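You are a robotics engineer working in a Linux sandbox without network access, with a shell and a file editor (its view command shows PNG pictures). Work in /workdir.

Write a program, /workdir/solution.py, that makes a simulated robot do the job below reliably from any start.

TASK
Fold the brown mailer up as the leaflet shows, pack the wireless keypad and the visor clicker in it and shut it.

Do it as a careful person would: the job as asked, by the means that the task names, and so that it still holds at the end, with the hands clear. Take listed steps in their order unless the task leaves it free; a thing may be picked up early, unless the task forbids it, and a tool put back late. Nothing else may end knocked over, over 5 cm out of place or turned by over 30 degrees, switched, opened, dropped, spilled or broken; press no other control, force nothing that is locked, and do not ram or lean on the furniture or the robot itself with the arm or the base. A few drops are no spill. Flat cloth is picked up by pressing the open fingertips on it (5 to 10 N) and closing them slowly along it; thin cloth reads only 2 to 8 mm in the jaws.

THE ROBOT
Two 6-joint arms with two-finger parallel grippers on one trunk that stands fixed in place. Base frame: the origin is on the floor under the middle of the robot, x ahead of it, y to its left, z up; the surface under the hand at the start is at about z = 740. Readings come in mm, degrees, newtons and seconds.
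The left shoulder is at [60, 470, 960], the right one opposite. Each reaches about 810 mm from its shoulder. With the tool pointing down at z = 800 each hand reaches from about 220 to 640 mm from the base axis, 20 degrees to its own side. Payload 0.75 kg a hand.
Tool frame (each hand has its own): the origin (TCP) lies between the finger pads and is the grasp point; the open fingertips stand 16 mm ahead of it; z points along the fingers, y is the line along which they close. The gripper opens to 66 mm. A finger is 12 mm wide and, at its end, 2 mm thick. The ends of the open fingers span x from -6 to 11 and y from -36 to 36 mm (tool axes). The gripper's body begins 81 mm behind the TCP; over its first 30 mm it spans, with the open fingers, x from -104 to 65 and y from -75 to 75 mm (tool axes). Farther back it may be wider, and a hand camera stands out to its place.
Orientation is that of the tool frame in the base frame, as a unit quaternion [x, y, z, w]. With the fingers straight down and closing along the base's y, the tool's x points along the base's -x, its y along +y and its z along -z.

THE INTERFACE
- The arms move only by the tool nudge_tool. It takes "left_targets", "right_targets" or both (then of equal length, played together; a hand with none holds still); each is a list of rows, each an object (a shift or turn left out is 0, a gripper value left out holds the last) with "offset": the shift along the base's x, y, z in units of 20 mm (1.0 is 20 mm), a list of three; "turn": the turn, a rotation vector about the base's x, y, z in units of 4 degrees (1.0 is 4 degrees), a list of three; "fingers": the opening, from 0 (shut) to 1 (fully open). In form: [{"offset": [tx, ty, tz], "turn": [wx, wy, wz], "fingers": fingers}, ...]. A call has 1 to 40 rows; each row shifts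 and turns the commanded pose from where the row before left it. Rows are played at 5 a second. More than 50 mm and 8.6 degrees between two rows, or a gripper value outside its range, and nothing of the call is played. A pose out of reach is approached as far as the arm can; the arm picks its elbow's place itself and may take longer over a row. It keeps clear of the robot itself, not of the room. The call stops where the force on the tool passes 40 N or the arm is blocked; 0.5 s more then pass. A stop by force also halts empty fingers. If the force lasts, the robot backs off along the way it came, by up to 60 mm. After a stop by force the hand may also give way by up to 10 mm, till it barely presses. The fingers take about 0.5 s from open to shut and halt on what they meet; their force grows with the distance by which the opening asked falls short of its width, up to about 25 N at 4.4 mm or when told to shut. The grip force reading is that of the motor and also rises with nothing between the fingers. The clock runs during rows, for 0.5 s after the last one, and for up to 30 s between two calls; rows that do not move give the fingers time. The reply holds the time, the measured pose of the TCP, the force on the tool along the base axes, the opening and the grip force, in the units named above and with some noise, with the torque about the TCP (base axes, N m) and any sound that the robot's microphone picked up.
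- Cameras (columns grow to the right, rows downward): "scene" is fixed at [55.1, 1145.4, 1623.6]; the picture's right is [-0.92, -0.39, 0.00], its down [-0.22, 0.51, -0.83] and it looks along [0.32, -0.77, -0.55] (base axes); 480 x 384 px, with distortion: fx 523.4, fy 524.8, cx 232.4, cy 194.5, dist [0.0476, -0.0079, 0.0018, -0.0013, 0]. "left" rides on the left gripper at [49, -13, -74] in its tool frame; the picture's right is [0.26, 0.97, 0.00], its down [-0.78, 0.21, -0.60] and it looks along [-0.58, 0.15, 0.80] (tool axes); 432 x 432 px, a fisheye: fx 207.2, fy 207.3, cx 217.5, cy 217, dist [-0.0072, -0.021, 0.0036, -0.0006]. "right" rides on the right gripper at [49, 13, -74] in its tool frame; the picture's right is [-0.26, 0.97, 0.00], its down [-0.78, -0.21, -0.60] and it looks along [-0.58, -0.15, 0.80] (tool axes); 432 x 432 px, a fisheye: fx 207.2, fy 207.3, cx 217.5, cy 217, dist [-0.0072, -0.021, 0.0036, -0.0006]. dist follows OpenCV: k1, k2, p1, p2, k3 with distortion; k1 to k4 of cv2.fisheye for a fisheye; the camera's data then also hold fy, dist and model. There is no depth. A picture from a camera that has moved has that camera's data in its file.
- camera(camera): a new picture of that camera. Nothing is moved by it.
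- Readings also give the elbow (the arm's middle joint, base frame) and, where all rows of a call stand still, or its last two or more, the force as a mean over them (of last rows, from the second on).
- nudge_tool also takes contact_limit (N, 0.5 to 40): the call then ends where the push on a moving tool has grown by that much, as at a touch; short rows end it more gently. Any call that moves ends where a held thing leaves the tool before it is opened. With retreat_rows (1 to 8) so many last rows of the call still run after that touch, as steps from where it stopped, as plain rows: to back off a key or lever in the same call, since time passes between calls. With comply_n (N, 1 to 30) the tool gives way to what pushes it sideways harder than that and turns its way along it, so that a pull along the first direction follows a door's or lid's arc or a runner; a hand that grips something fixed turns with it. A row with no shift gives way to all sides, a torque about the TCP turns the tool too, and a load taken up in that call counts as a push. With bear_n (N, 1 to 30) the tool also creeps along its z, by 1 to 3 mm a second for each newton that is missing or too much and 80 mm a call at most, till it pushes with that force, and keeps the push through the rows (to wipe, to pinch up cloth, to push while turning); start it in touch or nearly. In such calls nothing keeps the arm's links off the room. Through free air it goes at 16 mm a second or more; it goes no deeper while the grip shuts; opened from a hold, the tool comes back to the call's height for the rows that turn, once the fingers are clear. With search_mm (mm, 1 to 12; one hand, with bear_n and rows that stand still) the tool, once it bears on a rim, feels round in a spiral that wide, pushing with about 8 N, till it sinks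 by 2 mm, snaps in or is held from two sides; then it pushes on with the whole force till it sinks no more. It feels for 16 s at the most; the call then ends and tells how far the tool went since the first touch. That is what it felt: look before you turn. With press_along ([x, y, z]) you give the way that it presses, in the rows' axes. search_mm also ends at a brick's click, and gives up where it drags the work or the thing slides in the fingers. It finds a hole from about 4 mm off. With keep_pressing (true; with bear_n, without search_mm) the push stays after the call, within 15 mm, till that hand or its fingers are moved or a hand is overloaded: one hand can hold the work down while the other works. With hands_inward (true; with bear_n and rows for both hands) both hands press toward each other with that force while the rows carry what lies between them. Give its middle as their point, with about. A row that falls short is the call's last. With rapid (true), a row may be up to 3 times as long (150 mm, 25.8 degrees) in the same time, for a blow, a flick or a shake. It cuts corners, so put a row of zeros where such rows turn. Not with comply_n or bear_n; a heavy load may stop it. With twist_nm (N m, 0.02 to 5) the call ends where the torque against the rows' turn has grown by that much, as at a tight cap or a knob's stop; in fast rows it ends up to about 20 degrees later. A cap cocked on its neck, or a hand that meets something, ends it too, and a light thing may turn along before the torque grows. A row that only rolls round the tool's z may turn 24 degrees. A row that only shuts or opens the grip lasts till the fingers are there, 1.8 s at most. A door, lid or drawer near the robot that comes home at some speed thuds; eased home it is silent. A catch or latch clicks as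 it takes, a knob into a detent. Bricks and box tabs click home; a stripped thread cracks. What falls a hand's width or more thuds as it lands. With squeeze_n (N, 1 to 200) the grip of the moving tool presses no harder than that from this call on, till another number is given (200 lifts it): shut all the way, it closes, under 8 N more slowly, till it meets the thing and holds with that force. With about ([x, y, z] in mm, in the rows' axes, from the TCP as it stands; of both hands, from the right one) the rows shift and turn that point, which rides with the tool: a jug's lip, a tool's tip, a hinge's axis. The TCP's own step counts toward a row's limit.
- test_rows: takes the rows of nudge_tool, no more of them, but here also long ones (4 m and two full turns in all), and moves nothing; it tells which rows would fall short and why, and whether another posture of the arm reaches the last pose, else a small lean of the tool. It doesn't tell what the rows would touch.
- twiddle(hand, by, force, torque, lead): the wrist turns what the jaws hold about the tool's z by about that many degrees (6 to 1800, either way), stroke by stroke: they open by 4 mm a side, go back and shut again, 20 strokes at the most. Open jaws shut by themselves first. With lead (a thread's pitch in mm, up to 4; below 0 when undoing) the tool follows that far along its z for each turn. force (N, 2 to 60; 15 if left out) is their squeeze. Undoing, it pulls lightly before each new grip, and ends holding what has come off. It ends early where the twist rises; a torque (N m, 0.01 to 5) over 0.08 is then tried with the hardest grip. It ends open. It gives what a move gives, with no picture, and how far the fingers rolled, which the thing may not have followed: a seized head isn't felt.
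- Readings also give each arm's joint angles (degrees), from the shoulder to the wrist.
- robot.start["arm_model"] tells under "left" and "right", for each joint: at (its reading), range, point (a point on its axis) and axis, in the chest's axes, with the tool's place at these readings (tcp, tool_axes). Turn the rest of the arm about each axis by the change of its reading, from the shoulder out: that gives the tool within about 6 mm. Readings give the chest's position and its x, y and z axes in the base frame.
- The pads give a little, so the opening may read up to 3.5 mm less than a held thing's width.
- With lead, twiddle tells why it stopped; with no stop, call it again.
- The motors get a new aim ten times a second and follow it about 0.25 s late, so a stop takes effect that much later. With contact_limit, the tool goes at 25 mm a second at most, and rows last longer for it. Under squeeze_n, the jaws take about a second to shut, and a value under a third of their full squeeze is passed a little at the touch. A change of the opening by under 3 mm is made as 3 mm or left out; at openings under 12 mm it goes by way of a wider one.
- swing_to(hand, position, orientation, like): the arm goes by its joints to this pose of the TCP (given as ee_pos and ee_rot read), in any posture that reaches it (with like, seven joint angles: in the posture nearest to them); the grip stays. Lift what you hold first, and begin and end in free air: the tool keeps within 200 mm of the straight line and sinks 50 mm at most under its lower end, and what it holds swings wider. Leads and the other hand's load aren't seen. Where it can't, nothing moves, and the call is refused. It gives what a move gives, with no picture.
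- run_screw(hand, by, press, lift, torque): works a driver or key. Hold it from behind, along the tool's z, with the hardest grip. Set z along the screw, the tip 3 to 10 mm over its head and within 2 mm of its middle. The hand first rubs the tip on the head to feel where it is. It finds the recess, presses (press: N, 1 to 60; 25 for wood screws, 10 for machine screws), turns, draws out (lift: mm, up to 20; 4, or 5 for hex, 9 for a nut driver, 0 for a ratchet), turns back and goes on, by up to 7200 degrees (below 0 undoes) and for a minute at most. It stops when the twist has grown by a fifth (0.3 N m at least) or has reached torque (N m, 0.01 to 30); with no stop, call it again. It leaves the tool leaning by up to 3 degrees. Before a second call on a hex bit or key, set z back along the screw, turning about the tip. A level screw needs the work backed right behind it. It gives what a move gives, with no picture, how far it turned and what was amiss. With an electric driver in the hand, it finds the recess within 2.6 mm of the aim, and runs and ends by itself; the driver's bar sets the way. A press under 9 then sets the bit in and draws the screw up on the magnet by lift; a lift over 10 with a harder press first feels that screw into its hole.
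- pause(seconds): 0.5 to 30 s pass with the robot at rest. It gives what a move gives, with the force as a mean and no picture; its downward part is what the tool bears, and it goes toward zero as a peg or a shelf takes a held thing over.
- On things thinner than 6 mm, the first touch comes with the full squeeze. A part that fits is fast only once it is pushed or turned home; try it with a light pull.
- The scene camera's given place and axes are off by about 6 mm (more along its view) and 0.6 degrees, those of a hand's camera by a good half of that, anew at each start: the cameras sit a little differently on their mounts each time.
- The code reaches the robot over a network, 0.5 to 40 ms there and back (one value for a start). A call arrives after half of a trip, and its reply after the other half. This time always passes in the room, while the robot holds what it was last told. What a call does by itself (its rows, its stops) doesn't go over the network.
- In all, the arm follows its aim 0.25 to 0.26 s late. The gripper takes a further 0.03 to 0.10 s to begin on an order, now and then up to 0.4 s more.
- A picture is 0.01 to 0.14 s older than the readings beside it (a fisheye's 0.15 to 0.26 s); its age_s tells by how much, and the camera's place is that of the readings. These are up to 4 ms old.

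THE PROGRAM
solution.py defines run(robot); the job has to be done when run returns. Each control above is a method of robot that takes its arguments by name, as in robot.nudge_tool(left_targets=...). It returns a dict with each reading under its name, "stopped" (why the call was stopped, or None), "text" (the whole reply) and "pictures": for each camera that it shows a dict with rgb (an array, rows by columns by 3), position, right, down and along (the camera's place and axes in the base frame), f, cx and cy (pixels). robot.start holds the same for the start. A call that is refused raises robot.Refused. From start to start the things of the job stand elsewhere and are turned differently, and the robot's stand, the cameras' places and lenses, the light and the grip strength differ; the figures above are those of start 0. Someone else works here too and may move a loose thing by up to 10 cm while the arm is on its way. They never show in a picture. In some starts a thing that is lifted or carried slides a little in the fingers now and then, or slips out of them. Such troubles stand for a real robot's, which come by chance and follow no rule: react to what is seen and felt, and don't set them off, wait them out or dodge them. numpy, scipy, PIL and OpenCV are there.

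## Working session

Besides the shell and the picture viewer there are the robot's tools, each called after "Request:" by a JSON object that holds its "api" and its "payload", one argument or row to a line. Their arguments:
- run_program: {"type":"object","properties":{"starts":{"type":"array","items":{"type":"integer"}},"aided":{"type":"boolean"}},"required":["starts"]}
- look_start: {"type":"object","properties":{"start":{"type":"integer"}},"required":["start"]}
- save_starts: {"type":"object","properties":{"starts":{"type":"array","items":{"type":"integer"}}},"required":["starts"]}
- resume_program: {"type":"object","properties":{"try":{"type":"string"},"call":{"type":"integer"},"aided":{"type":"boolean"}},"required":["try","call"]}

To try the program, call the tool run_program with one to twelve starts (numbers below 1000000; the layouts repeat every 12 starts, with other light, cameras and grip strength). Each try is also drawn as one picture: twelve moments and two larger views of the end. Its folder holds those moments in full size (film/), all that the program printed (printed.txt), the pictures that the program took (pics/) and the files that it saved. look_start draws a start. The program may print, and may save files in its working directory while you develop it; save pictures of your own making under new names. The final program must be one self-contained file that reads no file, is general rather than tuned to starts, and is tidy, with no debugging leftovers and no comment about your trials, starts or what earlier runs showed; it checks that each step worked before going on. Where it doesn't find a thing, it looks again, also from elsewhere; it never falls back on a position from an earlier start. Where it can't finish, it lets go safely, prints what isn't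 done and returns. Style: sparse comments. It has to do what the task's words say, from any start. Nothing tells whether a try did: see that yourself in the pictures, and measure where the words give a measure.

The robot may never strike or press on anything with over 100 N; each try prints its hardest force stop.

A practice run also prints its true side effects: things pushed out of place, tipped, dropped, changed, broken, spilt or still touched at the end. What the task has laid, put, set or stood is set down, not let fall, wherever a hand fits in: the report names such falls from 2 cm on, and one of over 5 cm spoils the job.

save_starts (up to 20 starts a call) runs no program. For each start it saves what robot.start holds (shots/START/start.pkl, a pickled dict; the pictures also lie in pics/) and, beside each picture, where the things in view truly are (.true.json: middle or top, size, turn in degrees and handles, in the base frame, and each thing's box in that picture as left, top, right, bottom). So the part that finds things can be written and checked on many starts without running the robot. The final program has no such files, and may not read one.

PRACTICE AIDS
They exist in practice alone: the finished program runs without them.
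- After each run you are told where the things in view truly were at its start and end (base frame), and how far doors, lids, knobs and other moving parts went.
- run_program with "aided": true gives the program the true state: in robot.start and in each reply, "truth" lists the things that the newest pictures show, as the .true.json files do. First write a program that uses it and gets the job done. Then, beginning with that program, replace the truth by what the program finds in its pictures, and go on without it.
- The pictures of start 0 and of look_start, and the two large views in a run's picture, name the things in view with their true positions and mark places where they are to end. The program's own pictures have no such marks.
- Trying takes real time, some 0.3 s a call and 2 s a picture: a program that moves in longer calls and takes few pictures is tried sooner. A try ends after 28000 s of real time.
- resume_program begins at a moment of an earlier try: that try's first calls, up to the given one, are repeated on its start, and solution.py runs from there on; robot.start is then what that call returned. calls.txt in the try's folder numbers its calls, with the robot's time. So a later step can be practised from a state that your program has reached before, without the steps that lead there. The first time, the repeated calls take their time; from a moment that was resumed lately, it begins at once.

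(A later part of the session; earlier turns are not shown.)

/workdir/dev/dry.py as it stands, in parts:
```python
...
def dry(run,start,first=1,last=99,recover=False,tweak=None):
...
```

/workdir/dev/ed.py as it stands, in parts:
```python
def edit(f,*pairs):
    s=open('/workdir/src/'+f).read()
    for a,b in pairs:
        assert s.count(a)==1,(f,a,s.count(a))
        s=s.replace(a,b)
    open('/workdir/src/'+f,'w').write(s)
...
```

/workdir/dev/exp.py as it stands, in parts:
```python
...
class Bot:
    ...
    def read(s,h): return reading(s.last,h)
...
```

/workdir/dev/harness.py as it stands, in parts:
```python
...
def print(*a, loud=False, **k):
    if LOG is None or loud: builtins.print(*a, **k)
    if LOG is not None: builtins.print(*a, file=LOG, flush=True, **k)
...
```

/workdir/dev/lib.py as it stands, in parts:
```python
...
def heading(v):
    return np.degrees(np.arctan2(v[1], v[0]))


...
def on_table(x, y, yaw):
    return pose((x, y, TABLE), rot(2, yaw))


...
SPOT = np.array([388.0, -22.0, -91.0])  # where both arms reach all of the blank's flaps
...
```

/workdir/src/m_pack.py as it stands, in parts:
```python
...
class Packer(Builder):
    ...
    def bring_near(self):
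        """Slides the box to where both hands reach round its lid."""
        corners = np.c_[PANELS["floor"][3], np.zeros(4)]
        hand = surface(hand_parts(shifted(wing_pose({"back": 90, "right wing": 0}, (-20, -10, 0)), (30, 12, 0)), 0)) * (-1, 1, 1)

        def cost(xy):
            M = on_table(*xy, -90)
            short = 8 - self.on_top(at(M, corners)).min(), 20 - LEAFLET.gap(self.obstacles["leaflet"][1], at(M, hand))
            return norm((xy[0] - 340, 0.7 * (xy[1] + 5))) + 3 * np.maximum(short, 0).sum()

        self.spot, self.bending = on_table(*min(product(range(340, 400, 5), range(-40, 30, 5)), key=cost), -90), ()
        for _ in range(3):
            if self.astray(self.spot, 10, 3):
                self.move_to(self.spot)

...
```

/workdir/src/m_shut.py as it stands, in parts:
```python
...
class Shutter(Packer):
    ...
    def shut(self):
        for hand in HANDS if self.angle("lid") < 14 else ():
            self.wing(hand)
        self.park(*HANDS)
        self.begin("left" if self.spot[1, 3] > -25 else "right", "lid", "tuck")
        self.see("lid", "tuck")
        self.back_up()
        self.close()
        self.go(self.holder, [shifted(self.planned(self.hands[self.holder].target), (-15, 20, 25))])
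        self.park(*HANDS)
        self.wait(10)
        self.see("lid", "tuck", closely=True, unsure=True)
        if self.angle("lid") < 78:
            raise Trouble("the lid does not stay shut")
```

```bash
cd /workdir && cat src/d_arms.py; cat dev/mk.py dev/x.py
```

```text
# ---------------------------------------------------------------- the arms

STIFFNESS = np.array([2.8, 3.9, 5, 3, 3, 3])  # N m per degree
LAG = np.array([[-0.22, -0.1, -0.55, -0.05, -0.35, -0.25], [0.06, 0.8, 0.0, 0.2, 0.2, 0.15]])  # degrees, each way
SAG = np.array([[0, 0.29, 0, 0.8, 0, 0], [0, 0.13, 0, 0.42, 0, 0]])  # degrees per N m of weight, each way


class Arm:
    """One arm: its calibration, the pose that it is told and the lag of its joints."""

    SPREAD = np.array([3, 3, 3, 4, 4, 4, 8, 8, 6, 3.5, 3.5, 8, 0.35, 0.35, 0.35])

    def __init__(self, hand, reply):
        self.hand = hand
        self.error = np.zeros(15)  # joint zeros, shift of the foot, camera mount
        self.lag = LAG.copy()
        self.way = np.zeros(6)
        self.push = np.zeros(3)  # the force that the fingertips are to exert
        self.opening = 66.0
        self.load = []  # what it carries: solids with their poses in the tool's frame
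        self.holding = False  # whether it is keeping the mailer down
        self.lost = False  # whether a stop has left the commanded pose in doubt
        self.update(reply)
        self.told = self.read
        self.goal = self.q

    def update(self, reply):
        h = self.hand
        self.read = pose(reply[h + "_ee_pos"], Rotation.from_quat(reply[h + "_ee_rot"]).as_matrix())
        self.angles = np.delete(np.array(reply[h + "_joint angles"], float), 2)
        self.width = reply[h + "_grip_width"]
        self.force = np.array(reply.get(h + "_mean force", reply[h + "_ft_force"]), float)

    def corrected(self, read, angles, error):
        nominal, true = forward(self.hand, angles), forward(self.hand, angles + error[:6])
        return pose(read[:3, 3] + (true - nominal)[:3, 3] + error[6:9], true[:3, :3] @ nominal[:3, :3].T @ read[:3, :3])

    @property
    def T(self):
        return self.corrected(self.read, self.angles, self.error)

    @property
    def q(self):
        found = self.postures(self.T)
        return min(found, key=lambda q: np.abs(q - self.angles).sum()) if found else self.angles

    @property
    def target(self):
        return self.pose_at(self.goal)

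    def pose_at(self, q):
        return shifted(forward(self.hand, q + self.error[:6]), self.error[6:9])

    def postures(self, T):
        return [q - self.error[:6] for q in postures(self.hand, shifted(T, -self.error[6:9]))]

    def solve(self, T, margin=2.0):
        """The joint readings for a true pose, with the wrist bent down and clear of its singularity."""
        for q in self.postures(T)[:1]:
            if q[4] > 8 + margin and np.all(q > Q_LOW + margin) and np.all(q < Q_HIGH - margin):
                return q
        return None

    def stiffness(self):
        """Newtons per millimetre at the fingertips."""
        T, points, axes = chain(self.hand, self.goal)
        levers = np.cross(axes, at(T, TIP) - points)
        return inv(np.radians(levers.T / STIFFNESS) @ levers / 1000 + 0.3 * np.eye(3))

    def lead(self, q, way):
        T, points, axes = chain(self.hand, q)
        masses = ((0.9, 1, points[1:3].mean(0)), (0.8, 2, points[3]), (0.2, 3, points[4]), (0.8, 5, at(T, (0, 0, -110))))
        weight = sum(9.81e-3 * kg * np.cross(points - p, axes)[:, 2] * (np.arange(6) <= last) for kg, last, p in masses)
        lag = self.lag + SAG * weight
        load = np.cross(axes, at(T, TIP) - points) @ self.push / 1000 / STIFFNESS
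        told = q + load + np.where(way == 0, lag.mean(0), np.where(way < 0, lag[0], lag[1]))
        return forward(self.hand, np.clip(told, Q_LOW + 0.5, Q_HIGH - 0.5))


def rows_between(A, B):
    return int(max(norm(B[:3, 3] - A[:3, 3]) / 48, norm(turn_of(B @ inv(A))) / 8.3)) + 1


class Hands:
    """Moves both arms in true coordinates."""

    def __init__(self, robot):
        self.robot, self.reply, self.clicks = robot, robot.start, 0
        self.arms = {h: Arm(h, robot.start) for h in HANDS}

    def __getitem__(self, hand):
        return self.arms[hand]

    def take(self, reply):
        self.reply = reply
        self.clicks += reply["text"].count("click")
        for arm in self.arms.values():
            arm.update(reply)

    def swing(self, hand, q):
        arm = self[hand]
        T = arm.lead(q, np.zeros(6))
        try:
            self.take(self.robot.swing_to(hand=hand, position=T[:3, 3].tolist(), like=np.insert(q, 2, 0).tolist(),
                                          orientation=Rotation.from_matrix(T[:3, :3]).as_quat().tolist()))
        except self.robot.Refused:
            return False
        arm.told, arm.goal, arm.way, arm.lost = T, q, np.zeros(6), False
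        return True

    def send(self, told, still=0, openings=(), **options):
        """Plays lists of commanded poses, going on where card slipping off a finger has ended a call."""
        first, count = 0, max(map(len, told.values()))
        for _ in range(8):
            rows, owners, now = {h: [] for h in told}, [], {h: self[h].told for h in told}
            for i in range(first, count):
                to = {h: path[min(i, len(path) - 1)] for h, path in told.items()}
                n = max(rows_between(now[h], to[h]) for h in told)
                for h in told:
                    self[h].opening = float(openings[h][i]) if h in openings else self[h].opening
                    rows[h] += n * [{"offset": ((to[h] - now[h])[:3, 3] / (20 * n)).tolist(),
                                     "turn": (turn_of(to[h] @ inv(now[h])) / (4 * n)).tolist(),
                                     "fingers": self[h].opening / 66}]
                now, owners = to, owners + n * [i]
            ended = self.play({h: rows[h] + still * [{"fingers": self[h].opening / 66}] for h in told}, options)
            if ended is None:
                for h in told:
                    self[h].told = now[h]
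                return self.ease()
            first = owners[min(ended, len(owners) - 1)]
        raise Trouble("the hands keep being stopped")

    def play(self, rows, options):
        """Returns the number of the row in which the rows ended early, if they did."""
        for i in range(0, max(map(len, rows.values())), 40):
            before = {h: self[h].read for h in HANDS}
            self.take(self.robot.nudge_tool(**{h + "_targets": r[i:i + 40] for h, r in rows.items()}, **options))
            if "out of reach" in self.reply["text"] or self.reply["stopped"] and "left the tool" not in self.reply["text"]:
                self.lose_track()
            if self.reply["stopped"]:
                for h in HANDS:
                    self.take_up(h, None if h in rows else before[h])
                row = re.search(r"in row (\d+)", self.reply["text"])
                return i + (int(row[1]) - 1 if row else 39)
        return None

    def take_up(self, hand, before):
        """A stop sets both commanded poses to the measured ones; an idle hand is put back as it was."""
        arm = self[hand]
        arm.lost = True
        if before is None:
            push, arm.push = arm.push, np.zeros(3)
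            arm.told, arm.push = arm.lead(arm.q, np.zeros(6)), push
        elif arm.push.any():
            step = {"offset": ((arm.told - before)[:3, 3] / 60).tolist(), "turn": (turn_of(arm.told @ inv(before)) / 12).tolist()}
            self.take(self.robot.nudge_tool(**{hand + "_targets": 3 * [step]}))

    def lose_track(self):
        for arm in self.arms.values():
            arm.goal, arm.way, arm.push, arm.holding, arm.lost = arm.q, np.zeros(6), np.zeros(3), False, True
            arm.told = arm.lead(arm.goal, arm.way)
        raise Trouble("a hand is blocked")

    def ease(self):
        """A press grows as it lasts; this keeps a holding hand's well under the force that stops the robot."""
        for h, arm in self.arms.items():
            if arm.holding and norm(arm.force) > 31 and arm.push[2] < -9:
                arm.push = arm.push + min(norm(arm.force) - 27, 8) / 1.3 * UP
                self.send({h: [arm.lead(arm.goal, arm.way)]})

    def wait(self, seconds):
        for _ in range(int(np.ceil(seconds / 4))):
            self.take(self.robot.pause(seconds=min(seconds, 4)))
            if self.reply["stopped"]:
                self.lose_track()
            self.ease()

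    def run(self, paths, still=0, pushes=(), **options):
        """Follows lists of joint readings, leading each joint by its friction. Pushes are forces along the way."""
        told = {}
        for h, path in paths.items():
            arm, told[h] = self[h], []
            last = arm.goal
            for i, q in enumerate(path):
                arm.push = pushes[h][i] if h in pushes else arm.push
                moved = np.abs(q - last) > 0.08
                arm.way = np.where(moved, np.sign(q - last), arm.way)
                last = np.where(moved, q, last)
                told[h].append(arm.lead(q, arm.way))
            arm.goal = path[-1]
        self.send(told, still, **options)

    def joint_path(self, hand, poses):
        path = [self[hand].solve(T, 0.5) for T in poses]
        if any(q is None for q in path):
            raise Trouble(f"the {hand} arm cannot reach")
        return path

    def line(self, hand, T, step=15.0, start=None):
        A = self[hand].target if start is None else start
        n = int(max(norm((T - A)[:3, 3]) / step, norm(turn_of(T @ inv(A))) / min(6.0, step))) + 1
        return [between(A, T, (i + 1) / n) for i in range(n)]

    def follow(self, hand, poses, still=0, **options):
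        self.run({hand: self.joint_path(hand, poses)}, still, **options)

    def move(self, hand, T, step=15.0, still=0, **options):
        self.follow(hand, self.line(hand, T, step), still, **options)

    def arc(self, hand, q, start=None):
        start = self[hand].goal if start is None else start
        n = int(np.max(np.abs(q - start) * (1.8, 1.8, 1.8, 1, 1, 1)) / 7) + 1
        return [start + (q - start) * (i + 1) / n for i in range(n)]

    def miss(self, hand):
        return norm(at(self[hand].T, TIP) - at(self[hand].target, TIP))

    def settle(self, hand, within=1.0, tries=5):
        """Works the friction out of a hand that is in free air."""
        arm = self[hand]
        for _ in range(tries):
            if norm(arm.force) > 25:
                raise Trouble(f"the {hand} hand meets something")
            if self.miss(hand) < within or norm(arm.force) > 19:
                break
            miss = arm.goal - arm.q
            for j in np.flatnonzero(arm.way):
                k = int(arm.way[j] > 0)
                arm.lag[k, j] += np.clip(0.8 * miss[j], -0.7, 0.7) * (j not in (3, 5))
            arm.lag = np.clip(arm.lag, LAG - 1.2, LAG + 1.2)
            arm.way = np.where(np.abs(miss) > (0.05, 0.06, 0.07, 0.3, 0.15, 0.5), np.sign(miss), 0)
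            self.send({hand: [arm.lead(arm.goal, arm.way)]}, 1)
        arm.way = np.zeros(6)
        self.send({hand: [arm.lead(arm.goal, arm.way)]})

    def touch(self, hand, way=-UP, most=16):
        """Creeps on till the fingertips are held back. Returns whether they were."""
        arm, start = self[hand], self[hand].target
        for step in range(2, most + 1, 2):
            self.follow(hand, [shifted(start, step * way)])
            if (at(arm.target, TIP) - at(arm.T, TIP)) @ way > 2.8:
                return True
        return False

    def press(self, hand, newtons, holding=False):
        """Bears down where the hand is now."""
        arm = self[hand]
        arm.goal, arm.way, arm.push, arm.holding = arm.q, np.array([0, np.sign(newtons), 0, 0, 0, 0]), -newtons * UP, holding
        self.send({hand: [between(arm.told, arm.lead(arm.goal, arm.way), t) for t in (0.5, 1)]}, 1)

    def grip(self, hand, opening, **options):
        self[hand].opening = opening
        self.send({hand: [self[hand].told]}, 3, **options)
        return self[hand].width

    def look(self, camera):
        view = View(self.robot.camera(camera=camera)["pictures"][camera])
        view.camera = camera
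        if camera in HANDS:
            arm = self[camera]
            view.read, view.angles = arm.read, arm.angles
            view.T = self.camera_pose(view, arm.error)
        return view

    def camera_pose(self, view, error):
        tool = self[view.camera].corrected(view.read, view.angles, error)
        return tool @ inv(view.read) @ view.given @ small(error[9:])
import sys,glob
s=''.join(open(f).read() for f in sorted(glob.glob('/workdir/src/*.py')))
open('/workdir/dev/lib.py','w').write(s)
if len(sys.argv)>1: s+='\n'+open('/workdir/dev/harness.py').read()+'\n'+open(sys.argv[1]).read()
open('/workdir/solution.py','w').write(s)
compile(s,'solution.py','exec')
def run(robot):
    R,H,W=begin(robot)
    play(W)
```

```bash
cd /workdir && cat > dev/t20.py <<'E'
import sys;sys.argv=['x']
exec(open('/workdir/dev/dry.py').read().split("if __name__")[0])
def tw(k):
    if k==9: print('SPOT',W.spot[:2,3], 'leaflet', W.obstacles['leaflet'][1][:2,3], heading(W.obstacles['leaflet'][1][:,0]))
for st in ('95','87'):
    dry(72,st,tweak=tw)
E
timeout 300 python3 dev/t20.py 2>&1 | grep -v "hook\|slid\|packed" | cut -c1-200
```

```text
spot [378. -40.] -89.0
aside keypad (554, -248, 0) (0, 0, 0)
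-- 1 bring the mailer within reach ok=True t=67 calls=41 pics=21 cpu=6.1
-- 2 raise the back wall ok=True t=134 calls=67 pics=27 cpu=0.8
-- 3 raise the front wall ok=True t=221 calls=98 pics=35 cpu=1.0
  choose left (-16, 0, -20) 2.2
-- 4 turn the left ears in ok=True t=287 calls=123 pics=41 cpu=4.1
-- 5 turn the right ears in ok=True t=361 calls=152 pics=47 cpu=0.8
-- 6 roll the right side wall in ok=True t=530 calls=220 pics=59 cpu=1.8
  choose left (0, -10, 0) 1.1
-- 7 roll the left side wall in ok=True t=752 calls=313 pics=75 cpu=2.5
   NEAR {'reach>move>move>follow': 6, 'side_wall>raise_side>go': 8, 'side_wall>curl_side>reach>travel': 9}
-- 8 bring the box near ok=True t=781 calls=326 pics=77 cpu=0.3
SPOT [340. -40.] leaflet [504. 444.] -73.5
-- 9 pack the clicker ok=True t=836 calls=354 pics=86 cpu=0.5
-- 10 pack the keypad ok=True t=892 calls=383 pics=95 cpu=1.5
  choose left (-20, 0, -30) -0.1
-- 11 fold the left wing ok=True t=946 calls=401 pics=100 cpu=1.4
   NEAR {'wing>reach>travel': 8}
  choose left ((6, -3), 30, 4, 193) 3.7
  tuck grip 0.0
-- 12 fold the tuck ok=True t=1008 calls=425 pics=104 cpu=1.3
-- 13 fold the right wing ok=True t=1043 calls=437 pics=107 cpu=0.5
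  choose left (-45, 63, -18, 45) 2.8
-- 14 shut the lid ok=True t=1145 calls=493 pics=114 cpu=8.6
   NEAR {'shut>back_up>reach>travel': 3, 'reach>move>move>follow': 6, 'shut>go': 4}
spot [370.   8.] -91.0
-- 1 bring the mailer within reach ok=True t=41 calls=24 pics=14 cpu=1.1
-- 2 raise the back wall ok=True t=109 calls=50 pics=20 cpu=0.8
   NEAR {'back_wall>go': 7}
-- 3 raise the front wall ok=True t=198 calls=81 pics=28 cpu=1.1
-- 4 turn the left ears in ok=True t=263 calls=106 pics=34 cpu=0.8
-- 5 turn the right ears in ok=True t=337 calls=135 pics=40 cpu=0.9
-- 6 roll the right side wall in ok=True t=505 calls=203 pics=52 cpu=1.8
  choose left (0, -10, 0) 1.1
-- 7 roll the left side wall in ok=True t=728 calls=297 pics=68 cpu=2.4
-- 8 bring the box near ok=True t=758 calls=310 pics=70 cpu=0.3
SPOT [350. -30.] leaflet [796. -80.] -136.5
draw clicker [-70.7  70.7   0. ]
-- 9 pack the clicker ok=True t=823 calls=345 pics=79 cpu=1.3
-- 10 pack the keypad ok=True t=883 calls=374 pics=88 cpu=0.5
-- 11 fold the left wing ok=True t=938 calls=392 pics=93 cpu=0.9
  choose left ((6, -3), 30, 4, 193) 3.7
  tuck grip 0.0
-- 12 fold the tuck ok=True t=999 calls=416 pics=97 cpu=1.2
-- 13 fold the right wing ok=True t=1034 calls=428 pics=100 cpu=0.5
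  choose left (-45, 63, -30, 45) 3.6
-- 14 shut the lid ok=True t=1134 calls=484 pics=107 cpu=6.5
```

```bash
cd /workdir && cat > dev/t20.py <<'E'
import sys;sys.argv=['x']
exec(open('/workdir/dev/dry.py').read().split("if __name__")[0])
import copy
for xy in ((330,-20),(335,-24),(340,-24)):
    def tw(k):
        if k==9: W.spot=W.M=on_table(*xy,-90); print('=== SPOT',W.spot[:2,3])
    _p=print
    dry(72,'95',tweak=tw)
E
timeout 400 python3 dev/t20.py 2>&1 | grep -v "hook\|slid\|packed\|-- [1-7] " | cut -c1-200
```

```text
spot [378. -40.] -89.0
aside keypad (554, -248, 0) (0, 0, 0)
  choose left (-16, 0, -20) 2.2
  choose left (0, -10, 0) 1.1
   NEAR {'reach>move>move>follow': 6, 'side_wall>raise_side>go': 8, 'side_wall>curl_side>reach>travel': 9}
-- 8 bring the box near ok=True t=781 calls=326 pics=77 cpu=0.3
=== SPOT [330. -20.]
-- 9 pack the clicker ok=True t=838 calls=355 pics=86 cpu=0.4
-- 10 pack the keypad ok=True t=893 calls=383 pics=95 cpu=1.5
  choose left (-20, 0, -30) 1.2
-- 11 fold the left wing ok=True t=948 calls=401 pics=100 cpu=1.4
   NEAR {'wing>reach>travel': 9}
  choose left ((6, -3), 30, 4, 193) 3.7
  tuck grip 0.0
-- 12 fold the tuck ok=True t=1010 calls=425 pics=104 cpu=1.3
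-- 13 fold the right wing ok=True t=1045 calls=437 pics=107 cpu=0.5
  choose right (-35, 72, -30, -45) 3.4
-- 14 shut the lid ok=True t=1143 calls=493 pics=114 cpu=6.7
spot [378. -40.] -89.0
aside keypad (554, -248, 0) (0, 0, 0)
  choose left (-16, 0, -20) 2.2
  choose left (0, -10, 0) 1.1
   NEAR {'reach>move>move>follow': 6, 'side_wall>raise_side>go': 8, 'side_wall>curl_side>reach>travel': 9}
-- 8 bring the box near ok=True t=781 calls=326 pics=77 cpu=0.3
=== SPOT [335. -24.]
-- 9 pack the clicker ok=True t=836 calls=354 pics=86 cpu=0.4
-- 10 pack the keypad ok=True t=892 calls=382 pics=95 cpu=1.5
  choose left (-20, 0, -30) -0.5
-- 11 fold the left wing ok=True t=946 calls=400 pics=100 cpu=1.5
   NEAR {'wing>reach>travel': 7}
  choose left ((6, -3), 30, 4, 193) 3.7
  tuck grip 0.0
-- 12 fold the tuck ok=True t=1008 calls=424 pics=104 cpu=1.3
-- 13 fold the right wing ok=True t=1042 calls=436 pics=107 cpu=0.5
  choose right (-35, 72, -30, -45) 3.4
-- 14 shut the lid ok=True t=1141 calls=492 pics=114 cpu=6.7
spot [378. -40.] -89.0
aside keypad (554, -248, 0) (0, 0, 0)
  choose left (-16, 0, -20) 2.2
  choose left (0, -10, 0) 1.1
   NEAR {'reach>move>move>follow': 6, 'side_wall>raise_side>go': 8, 'side_wall>curl_side>reach>travel': 9}
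-- 8 bring the box near ok=True t=781 calls=326 pics=77 cpu=0.3
=== SPOT [340. -24.]
-- 9 pack the clicker ok=True t=836 calls=354 pics=86 cpu=0.5
-- 10 pack the keypad ok=True t=892 calls=382 pics=95 cpu=1.5
  choose left (-20, 0, -30) -5.0
-- 11 fold the left wing ok=True t=948 calls=400 pics=100 cpu=1.5
   NEAR {'wing>reach>travel': 3, 'reach>move>move>follow': 6}
  choose left ((6, -3), 30, 4, 193) 3.7
  tuck grip 0.0
-- 12 fold the tuck ok=True t=1010 calls=424 pics=104 cpu=1.3
-- 13 fold the right wing ok=True t=1044 calls=436 pics=107 cpu=0.5
  choose right (-35, 72, -30, -45) 3.4
-- 14 shut the lid ok=True t=1143 calls=492 pics=114 cpu=7.1
```

```bash
cd /workdir && python3 - <<'E'
exec(open('dev/ed.py').read())
edit('m_pack.py',("product(range(340, 400, 5), range(-40, 30, 5))","product(range(325, 400, 5), range(-40, 30, 5))"))
E
python3 dev/mk.py dev/x.py && cat > dev/t20.py <<'E'
import sys;sys.argv=['x']
exec(open('/workdir/dev/dry.py').read().split("if __name__")[0])
def tw(k):
    if k==9: print('SPOT',W.spot[:2,3], 'leaflet', W.obstacles['leaflet'][1][:2,3], heading(W.obstacles['leaflet'][1][:,0]))
for st in ('95',):
    dry(72,st,tweak=tw)
E
timeout 300 python3 dev/t20.py 2>&1 | grep -v "hook\|slid\|packed\|-- [1-7] " | cut -c1-200
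```

```text
spot [378. -40.] -89.0
aside keypad (554, -248, 0) (0, 0, 0)
  choose left (-16, 0, -20) 2.2
  choose left (0, -10, 0) 1.1
   NEAR {'reach>move>move>follow': 6, 'side_wall>raise_side>go': 8, 'side_wall>curl_side>reach>travel': 9}
-- 8 bring the box near ok=True t=781 calls=326 pics=77 cpu=0.3
SPOT [330. -30.] leaflet [504. 444.] -73.5
-- 9 pack the clicker ok=True t=837 calls=354 pics=86 cpu=0.4
-- 10 pack the keypad ok=True t=893 calls=383 pics=95 cpu=1.4
  choose left (-20, 0, -30) 5.6
-- 11 fold the left wing ok=True t=948 calls=401 pics=100 cpu=1.3
  choose left ((6, -3), 30, 4, 193) 3.7
  tuck grip 0.0
-- 12 fold the tuck ok=True t=1009 calls=425 pics=104 cpu=1.2
-- 13 fold the right wing ok=True t=1044 calls=437 pics=107 cpu=0.5
  choose left (-35, 63, -30, 0) 2.6
-- 14 shut the lid ok=True t=1145 calls=493 pics=114 cpu=7.7
   NEAR {'shut>back_up>reach>travel': 1, 'reach>move>move>follow': 5, 'shut>go': 2}
```

```bash
cd /workdir; sed -i 's/self.spot\[1, 3\] > -25 else/self.spot[1, 3] > -35 else/' src/m_shut.py && python3 dev/mk.py dev/x.py && cat > dev/t20.py <<'E'
import sys;sys.argv=['x']
exec(open('/workdir/dev/dry.py').read().split("if __name__")[0])
def tw(k):
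    if k==9: print('SPOT',W.spot[:2,3], 'leaflet', W.obstacles['leaflet'][1][:2,3], heading(W.obstacles['leaflet'][1][:,0]))
for st in ('95','87','85','86','94'):
    dry(72,st,tweak=tw)
E
timeout 500 python3 dev/t20.py 2>&1 | grep -v "hook\|slid\|packed\|-- [1-7] " | cut -c1-200
```

```text
spot [378. -40.] -89.0
aside keypad (554, -248, 0) (0, 0, 0)
  choose left (-16, 0, -20) 2.2
  choose left (0, -10, 0) 1.1
   NEAR {'reach>move>move>follow': 6, 'side_wall>raise_side>go': 8, 'side_wall>curl_side>reach>travel': 9}
-- 8 bring the box near ok=True t=781 calls=326 pics=77 cpu=0.3
SPOT [330. -30.] leaflet [504. 444.] -73.5
-- 9 pack the clicker ok=True t=837 calls=354 pics=86 cpu=0.4
-- 10 pack the keypad ok=True t=893 calls=383 pics=95 cpu=1.5
  choose left (-20, 0, -30) 5.6
-- 11 fold the left wing ok=True t=948 calls=401 pics=100 cpu=1.5
  choose left ((6, -3), 30, 4, 193) 3.7
  tuck grip 0.0
-- 12 fold the tuck ok=True t=1009 calls=425 pics=104 cpu=1.3
-- 13 fold the right wing ok=True t=1044 calls=437 pics=107 cpu=0.5
  choose right (-35, 72, -30, -45) 3.4
-- 14 shut the lid ok=True t=1143 calls=493 pics=114 cpu=6.8
spot [370.   8.] -91.0
   NEAR {'back_wall>go': 7}
  choose left (0, -10, 0) 1.1
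-- 8 bring the box near ok=True t=758 calls=310 pics=70 cpu=0.3
SPOT [350. -30.] leaflet [796. -80.] -136.5
draw clicker [-70.7  70.7   0. ]
-- 9 pack the clicker ok=True t=823 calls=345 pics=79 cpu=1.3
-- 10 pack the keypad ok=True t=883 calls=374 pics=88 cpu=0.6
-- 11 fold the left wing ok=True t=938 calls=392 pics=93 cpu=0.9
  choose left ((6, -3), 30, 4, 193) 3.7
  tuck grip 0.0
-- 12 fold the tuck ok=True t=999 calls=416 pics=97 cpu=1.3
-- 13 fold the right wing ok=True t=1034 calls=428 pics=100 cpu=0.5
  choose right (-35, 72, -30, -45) 3.4
-- 14 shut the lid ok=True t=1133 calls=484 pics=107 cpu=6.6
spot [390. -40.] -91.0
  choose left (0, -10, 0) 1.1
-- 8 bring the box near ok=True t=718 calls=295 pics=68 cpu=0.0
SPOT [395. -40.] leaflet [940.  -4.] -135.0
  choose left (42, 25, 0) 13.5
draw clicker [-173.9  -46.6    0. ]
-- 9 pack the clicker ok=True t=792 calls=331 pics=77 cpu=1.2
  choose right (-18, 0, 0) 14.4
draw keypad [40.  0.  0.]
-- 10 pack the keypad ok=True t=864 calls=368 pics=86 cpu=0.7
-- 11 fold the left wing ok=True t=919 calls=386 pics=91 cpu=0.9
  choose left ((6, -3), 30, 4, 193) 3.7
  tuck grip 0.0
-- 12 fold the tuck ok=True t=980 calls=410 pics=95 cpu=1.2
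-- 13 fold the right wing ok=True t=1014 calls=422 pics=98 cpu=0.5
  choose left (-45, 63, -18, 45) 2.8
-- 14 shut the lid ok=True t=1114 calls=478 pics=105 cpu=6.3
spot [390. -22.] -91.0
aside keypad (350, -308, 60) (0, 0, 0)
  choose left (0, -10, 0) 1.1
-- 8 bring the box near ok=True t=777 calls=325 pics=77 cpu=0.3
SPOT [385. -40.] leaflet [924.  12.] -133.5
draw clicker [-84.9  84.9   0. ]
-- 9 pack the clicker ok=True t=843 calls=360 pics=86 cpu=0.9
-- 10 pack the keypad ok=True t=901 calls=389 pics=95 cpu=0.5
-- 11 fold the left wing ok=True t=956 calls=407 pics=100 cpu=0.9
  choose left ((6, -3), 30, 4, 193) 3.7
  tuck grip 0.0
-- 12 fold the tuck ok=True t=1018 calls=431 pics=104 cpu=1.2
-- 13 fold the right wing ok=True t=1052 calls=443 pics=107 cpu=0.5
  choose left (-45, 63, -18, 45) 2.8
-- 14 shut the lid ok=True t=1153 calls=499 pics=114 cpu=7.1
spot [390. -28.] -91.0
aside keypad (338, -308, 60) (0, 0, 0)
  choose left (0, -10, 0) 1.1
-- 8 bring the box near ok=True t=775 calls=325 pics=77 cpu=0.3
SPOT [395. -40.] leaflet [932.  -4.] -135.0
draw clicker [-30.  52.   0.]
-- 9 pack the clicker ok=True t=836 calls=360 pics=86 cpu=1.1
-- 10 pack the keypad ok=True t=895 calls=389 pics=95 cpu=0.5
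-- 11 fold the left wing ok=True t=950 calls=407 pics=100 cpu=0.9
  choose left ((6, -3), 30, 4, 193) 3.7
  tuck grip 0.0
-- 12 fold the tuck ok=True t=1011 calls=431 pics=104 cpu=1.2
-- 13 fold the right wing ok=True t=1046 calls=443 pics=107 cpu=0.5
  choose left (-45, 63, -18, 45) 2.8
-- 14 shut the lid ok=True t=1146 calls=499 pics=114 cpu=6.2
```

```bash
cd /workdir && python3 dev/mk.py dev/x.py && grep -c "TRUE = False" solution.py && rm -rf /tmp/src_074 && cp -r src /tmp/src_074
```

```text
1
```

Request:
{"api": "run_program", "payload": {
  "starts": [96,97,98,99,100,101,102,103,104,105,106,107],
  "aided": true
}}

```text
start 96: the program ran to its end; ended at 1882 s after 1145 calls; force stops 0; side effects: none; picture: runs/074_start96/film.png
truly, at the start (base frame, mm): brown mailer middle [348.0, 23.0, 741.0], turned -118.0 degrees; wireless keypad middle [548.0, -341.0, 749.0], turned 74.0 degrees; brown mailer inside top [352.0, 21.0, 743.0], turned -118.0 degrees; visor clicker middle [426.0, 338.0, 748.0], turned -137.0 degrees; brown mailer left wall top middle [420.0, 158.0, 741.0], turned to 0.0 degrees (shut 90.0, open 0.0); brown mailer left front ear middle [324.0, 160.0, 741.0], turned to -0.0 degrees (shut 90.0, open 0.0); brown mailer left outer wall middle [404.0, 128.0, 741.0], turned to -0.0 degrees (shut 90.0, open 0.0); brown mailer left inner wall middle [435.0, 188.0, 741.0], turned to 0.0 degrees (shut 90.0, open 0.0); brown mailer right wall top middle [276.0, -112.0, 741.0], turned to 0.0 degrees (shut 90.0, open 0.0); brown mailer right inner wall middle [261.0, -141.0, 741.0], turned to 0.0 degrees (shut 90.0, open 0.0); brown mailer right back ear middle [372.0, -114.0, 741.0], turned to 0.0 degrees (shut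 90.0, open 0.0); brown mailer right outer wall middle [292.0, -82.0, 741.0], turned to -0.0 degrees (shut 90.0, open 0.0); brown mailer left back ear middle [475.0, 80.0, 741.0], turned to 0.0 degrees (shut 90.0, open 0.0); brown mailer front wall middle [272.0, 64.0, 741.0], turned to 0.0 degrees (shut 90.0, open 0.0); brown mailer right lid wing middle [454.0, -146.0, 741.0], turned to 0.0 degrees (shut 90.0, open 0.0); brown mailer right front ear middle [221.0, -34.0, 741.0], turned to -0.0 degrees (shut 90.0, open 0.0)
truly, at the end (base frame, mm): brown mailer left wall top middle [337.0, 83.0, 802.0], turned to 93.4 degrees (shut 90.0, open 0.0); brown mailer right wall top middle [338.0, -88.0, 802.0], turned to 92.8 degrees (shut 90.0, open 0.0); brown mailer left outer wall middle [337.0, 86.0, 772.0], turned to 89.6 degrees (shut 90.0, open 0.0); brown mailer left lid wing middle [338.0, 75.0, 778.0], turned to 89.8 degrees (shut 90.0, open 0.0); brown mailer left inner wall middle [337.0, 79.0, 772.0], turned to 85.9 degrees (shut 90.0, open 0.0); brown mailer right outer wall middle [338.0, -91.0, 772.0], turned to 89.6 degrees (shut 90.0, open 0.0); brown mailer right lid wing middle [338.0, -80.0, 778.0], turned to 89.0 degrees (shut 90.0, open 0.0); brown mailer right inner wall middle [338.0, -84.0, 772.0], turned to 86.5 degrees (shut 90.0, open 0.0); brown mailer lid middle [338.0, -3.0, 800.0], turned to 91.3 degrees (shut 90.0, open 0.0); brown mailer front wall middle [281.0, -3.0, 772.0], turned to 89.3 degrees (shut 90.0, open 0.0); mailer leaflet middle [654.0, 365.0, 873.0], turned -90.0 degrees
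truly, parts that move: brown mailer left wall top turns from 90 (shut) to 0 (open) degrees: 0 at the start, -0.5 to 99.4 on the way, 93.4 at the end; brown mailer left front ear turns from 90 (shut) to 0 (open) degrees: -0 at the start, -75.3 to 144.1 on the way, 89.5 at the end; brown mailer left outer wall turns from 90 (shut) to 0 (open) degrees: -0 at the start, -0.1 to 90.4 on the way, 89.6 at the end; brown mailer left inner wall turns from 90 (shut) to 0 (open) degrees: 0 at the start, -0.1 to 106.8 on the way, 85.9 at the end; brown mailer right wall top turns from 90 (shut) to 0 (open) degrees: 0 at the start, -0.5 to 98.4 on the way, 92.8 at the end; brown mailer right inner wall turns from 90 (shut) to 0 (open) degrees: 0 at the start, -0.1 to 109.8 on the way, 86.5 at the end; brown mailer right back ear turns from 90 (shut) to 0 (open) degrees: 0 at the start, -0.3 to 142 on the way, 89.5 at the end; brown mailer right outer wall turns from 90 (shut) to 0 (open) degrees: -0 at the start, -1.7 to 90.4 on the way, 89.6 at the end
done, t 1882 cpu 90 stops 1 retries 1

start 97: the program ran to its end; ended at 1954 s after 1255 calls; force stops 0; side effects: none; picture: runs/074_start97/film.png
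truly, at the start (base frame, mm): brown mailer middle [441.0, 10.0, 741.0], turned -153.0 degrees; wireless keypad middle [246.0, -273.0, 749.0], turned 178.0 degrees; brown mailer inside top [443.0, 6.0, 743.0], turned -153.0 degrees; visor clicker middle [696.0, 204.0, 748.0], turned -20.0 degrees; brown mailer right back ear middle [383.0, -117.0, 741.0], turned to 0.0 degrees (shut 90.0, open 0.0); brown mailer right inner wall middle [276.0, -75.0, 741.0], turned to 0.0 degrees (shut 90.0, open 0.0); brown mailer right wall top middle [305.0, -60.0, 741.0], turned to 0.0 degrees (shut 90.0, open 0.0); brown mailer right outer wall middle [335.0, -45.0, 741.0], turned to -0.0 degrees (shut 90.0, open 0.0); brown mailer right lid wing middle [432.0, -190.0, 741.0], turned to 0.0 degrees (shut 90.0, open 0.0); brown mailer back wall middle [481.0, -68.0, 741.0], turned to -0.0 degrees (shut 90.0, open 0.0); brown mailer right front ear middle [304.0, 36.0, 741.0], turned to -0.0 degrees (shut 90.0, open 0.0); brown mailer lid middle [520.0, -143.0, 741.0], turned to -0.0 degrees (shut 90.0, open 0.0); brown mailer tuck flap middle [558.0, -216.0, 741.0], turned to -0.0 degrees (shut 90.0, open 0.0); brown mailer front wall middle [402.0, 87.0, 741.0], turned to 0.0 degrees (shut 90.0, open 0.0); brown mailer left back ear middle [578.0, -16.0, 741.0], turned to 0.0 degrees (shut 90.0, open 0.0); brown mailer left lid wing middle [609.0, -98.0, 741.0], turned to 0.0 degrees (shut 90.0, open 0.0)
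truly, at the end (base frame, mm): brown mailer left wall top middle [388.0, 51.0, 802.0], turned to 93.7 degrees (shut 90.0, open 0.0); brown mailer right wall top middle [394.0, -119.0, 802.0], turned to 93.2 degrees (shut 90.0, open 0.0); brown mailer left outer wall middle [388.0, 54.0, 772.0], turned to 89.6 degrees (shut 90.0, open 0.0); brown mailer left lid wing middle [389.0, 43.0, 778.0], turned to 89.0 degrees (shut 90.0, open 0.0); brown mailer right outer wall middle [394.0, -123.0, 772.0], turned to 89.6 degrees (shut 90.0, open 0.0); brown mailer left inner wall middle [388.0, 47.0, 772.0], turned to 85.7 degrees (shut 90.0, open 0.0); brown mailer right lid wing middle [394.0, -112.0, 778.0], turned to 89.0 degrees (shut 90.0, open 0.0); brown mailer right inner wall middle [394.0, -116.0, 772.0], turned to 86.2 degrees (shut 90.0, open 0.0); brown mailer lid middle [391.0, -34.0, 800.0], turned to 91.4 degrees (shut 90.0, open 0.0); brown mailer front wall middle [334.0, -36.0, 772.0], turned to 89.3 degrees (shut 90.0, open 0.0)
truly, parts that move: brown mailer right back ear turns from 90 (shut) to 0 (open) degrees: 0 at the start, -0.2 to 138.8 on the way, 89.5 at the end; brown mailer right inner wall turns from 90 (shut) to 0 (open) degrees: 0 at the start, -0.2 to 111.3 on the way, 86.2 at the end; brown mailer right wall top turns from 90 (shut) to 0 (open) degrees: 0 at the start, 0 to 96.3 on the way, 93.2 at the end; brown mailer right outer wall turns from 90 (shut) to 0 (open) degrees: -0 at the start, -2 to 90.8 on the way, 89.6 at the end; brown mailer right lid wing turns from 90 (shut) to 0 (open) degrees: 0 at the start, -1.4 to 148.8 on the way, 89 at the end; brown mailer back wall turns from 90 (shut) to 0 (open) degrees: -0 at the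 start, -0 to 122.7 on the way, 91 at the end; brown mailer right front ear turns from 90 (shut) to 0 (open) degrees: -0 at the start, -69.8 to 151.4 on the way, 89.5 at the end; brown mailer lid turns from 90 (shut) to 0 (open) degrees: -0 at the start, -10.3 to 91.4 on the way, 91.4 at the end
done, t 1954 cpu 84 stops 5 retries 2

start 98: the program ran to its end; ended at 1862 s after 1155 calls; force stops 0; side effects: none; picture: runs/074_start98/film.png
truly, at the start (base frame, mm): brown mailer middle [429.0, -14.0, 741.0], turned -140.0 degrees; wireless keypad middle [366.0, -286.0, 749.0], turned -157.0 degrees; brown mailer inside top [431.0, -17.0, 743.0], turned -140.0 degrees; visor clicker middle [715.0, 193.0, 748.0], turned -56.0 degrees; brown mailer right lid wing middle [463.0, -211.0, 741.0], turned to 0.0 degrees (shut 90.0, open 0.0); brown mailer right back ear middle [399.0, -150.0, 741.0], turned to 0.0 degrees (shut 90.0, open 0.0); brown mailer tuck flap middle [592.0, -209.0, 741.0], turned to -0.0 degrees (shut 90.0, open 0.0); brown mailer lid middle [539.0, -146.0, 741.0], turned to -0.0 degrees (shut 90.0, open 0.0); brown mailer back wall middle [485.0, -81.0, 741.0], turned to -0.0 degrees (shut 90.0, open 0.0); brown mailer right wall top middle [311.0, -112.0, 741.0], turned to 0.0 degrees (shut 90.0, open 0.0); brown mailer right outer wall middle [337.0, -90.0, 741.0], turned to -0.0 degrees (shut 90.0, open 0.0); brown mailer right inner wall middle [286.0, -133.0, 741.0], turned to 0.0 degrees (shut 90.0, open 0.0); brown mailer left lid wing middle [616.0, -83.0, 741.0], turned to 0.0 degrees (shut 90.0, open 0.0); brown mailer left back ear middle [568.0, -9.0, 741.0], turned to 0.0 degrees (shut 90.0, open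 0.0); brown mailer right front ear middle [289.0, -19.0, 741.0], turned to -0.0 degrees (shut 90.0, open 0.0); brown mailer front wall middle [373.0, 53.0, 741.0], turned to 0.0 degrees (shut 90.0, open 0.0)
truly, at the end (base frame, mm): brown mailer right wall top middle [401.0, -126.0, 802.0], turned to 93.3 degrees (shut 90.0, open 0.0); brown mailer left wall top middle [405.0, 45.0, 802.0], turned to 93.4 degrees (shut 90.0, open 0.0); brown mailer right outer wall middle [401.0, -129.0, 772.0], turned to 89.6 degrees (shut 90.0, open 0.0); brown mailer right lid wing middle [402.0, -118.0, 778.0], turned to 89.0 degrees (shut 90.0, open 0.0); brown mailer right inner wall middle [401.0, -122.0, 772.0], turned to 86.0 degrees (shut 90.0, open 0.0); brown mailer left outer wall middle [405.0, 48.0, 772.0], turned to 89.6 degrees (shut 90.0, open 0.0); brown mailer left lid wing middle [406.0, 37.0, 778.0], turned to 89.0 degrees (shut 90.0, open 0.0); brown mailer left inner wall middle [405.0, 41.0, 772.0], turned to 85.9 degrees (shut 90.0, open 0.0); brown mailer lid middle [403.0, -40.0, 800.0], turned to 91.3 degrees (shut 90.0, open 0.0); brown mailer front wall middle [346.0, -39.0, 772.0], turned to 89.3 degrees (shut 90.0, open 0.0)
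truly, parts that move: brown mailer right lid wing turns from 90 (shut) to 0 (open) degrees: 0 at the start, -1.7 to 145.7 on the way, 89 at the end; brown mailer right back ear turns from 90 (shut) to 0 (open) degrees: 0 at the start, 0 to 142.4 on the way, 89.5 at the end; brown mailer tuck flap turns from 90 (shut) to 0 (open) degrees: -0 at the start, -1.5 to 115.5 on the way, 88.2 at the end; brown mailer lid turns from 90 (shut) to 0 (open) degrees: -0 at the start, -10.5 to 91.4 on the way, 91.3 at the end; brown mailer back wall turns from 90 (shut) to 0 (open) degrees: -0 at the start, -0 to 123.5 on the way, 91.1 at the end; brown mailer right wall top turns from 90 (shut) to 0 (open) degrees: 0 at the start, -0.7 to 95 on the way, 93.3 at the end; brown mailer right outer wall turns from 90 (shut) to 0 (open) degrees: -0 at the start, -0.8 to 90.4 on the way, 89.6 at the end; brown mailer right inner wall turns from 90 (shut) to 0 (open) degrees: 0 at the start, -0.3 to 110.4 on the way, 86 at the end
done, t 1862 cpu 86 stops 3 retries 2

start 99: the program ran to its end; ended at 2139 s after 1355 calls; force stops 1, the hardest at 40 N; side effects: none; picture: runs/074_start99/film.png
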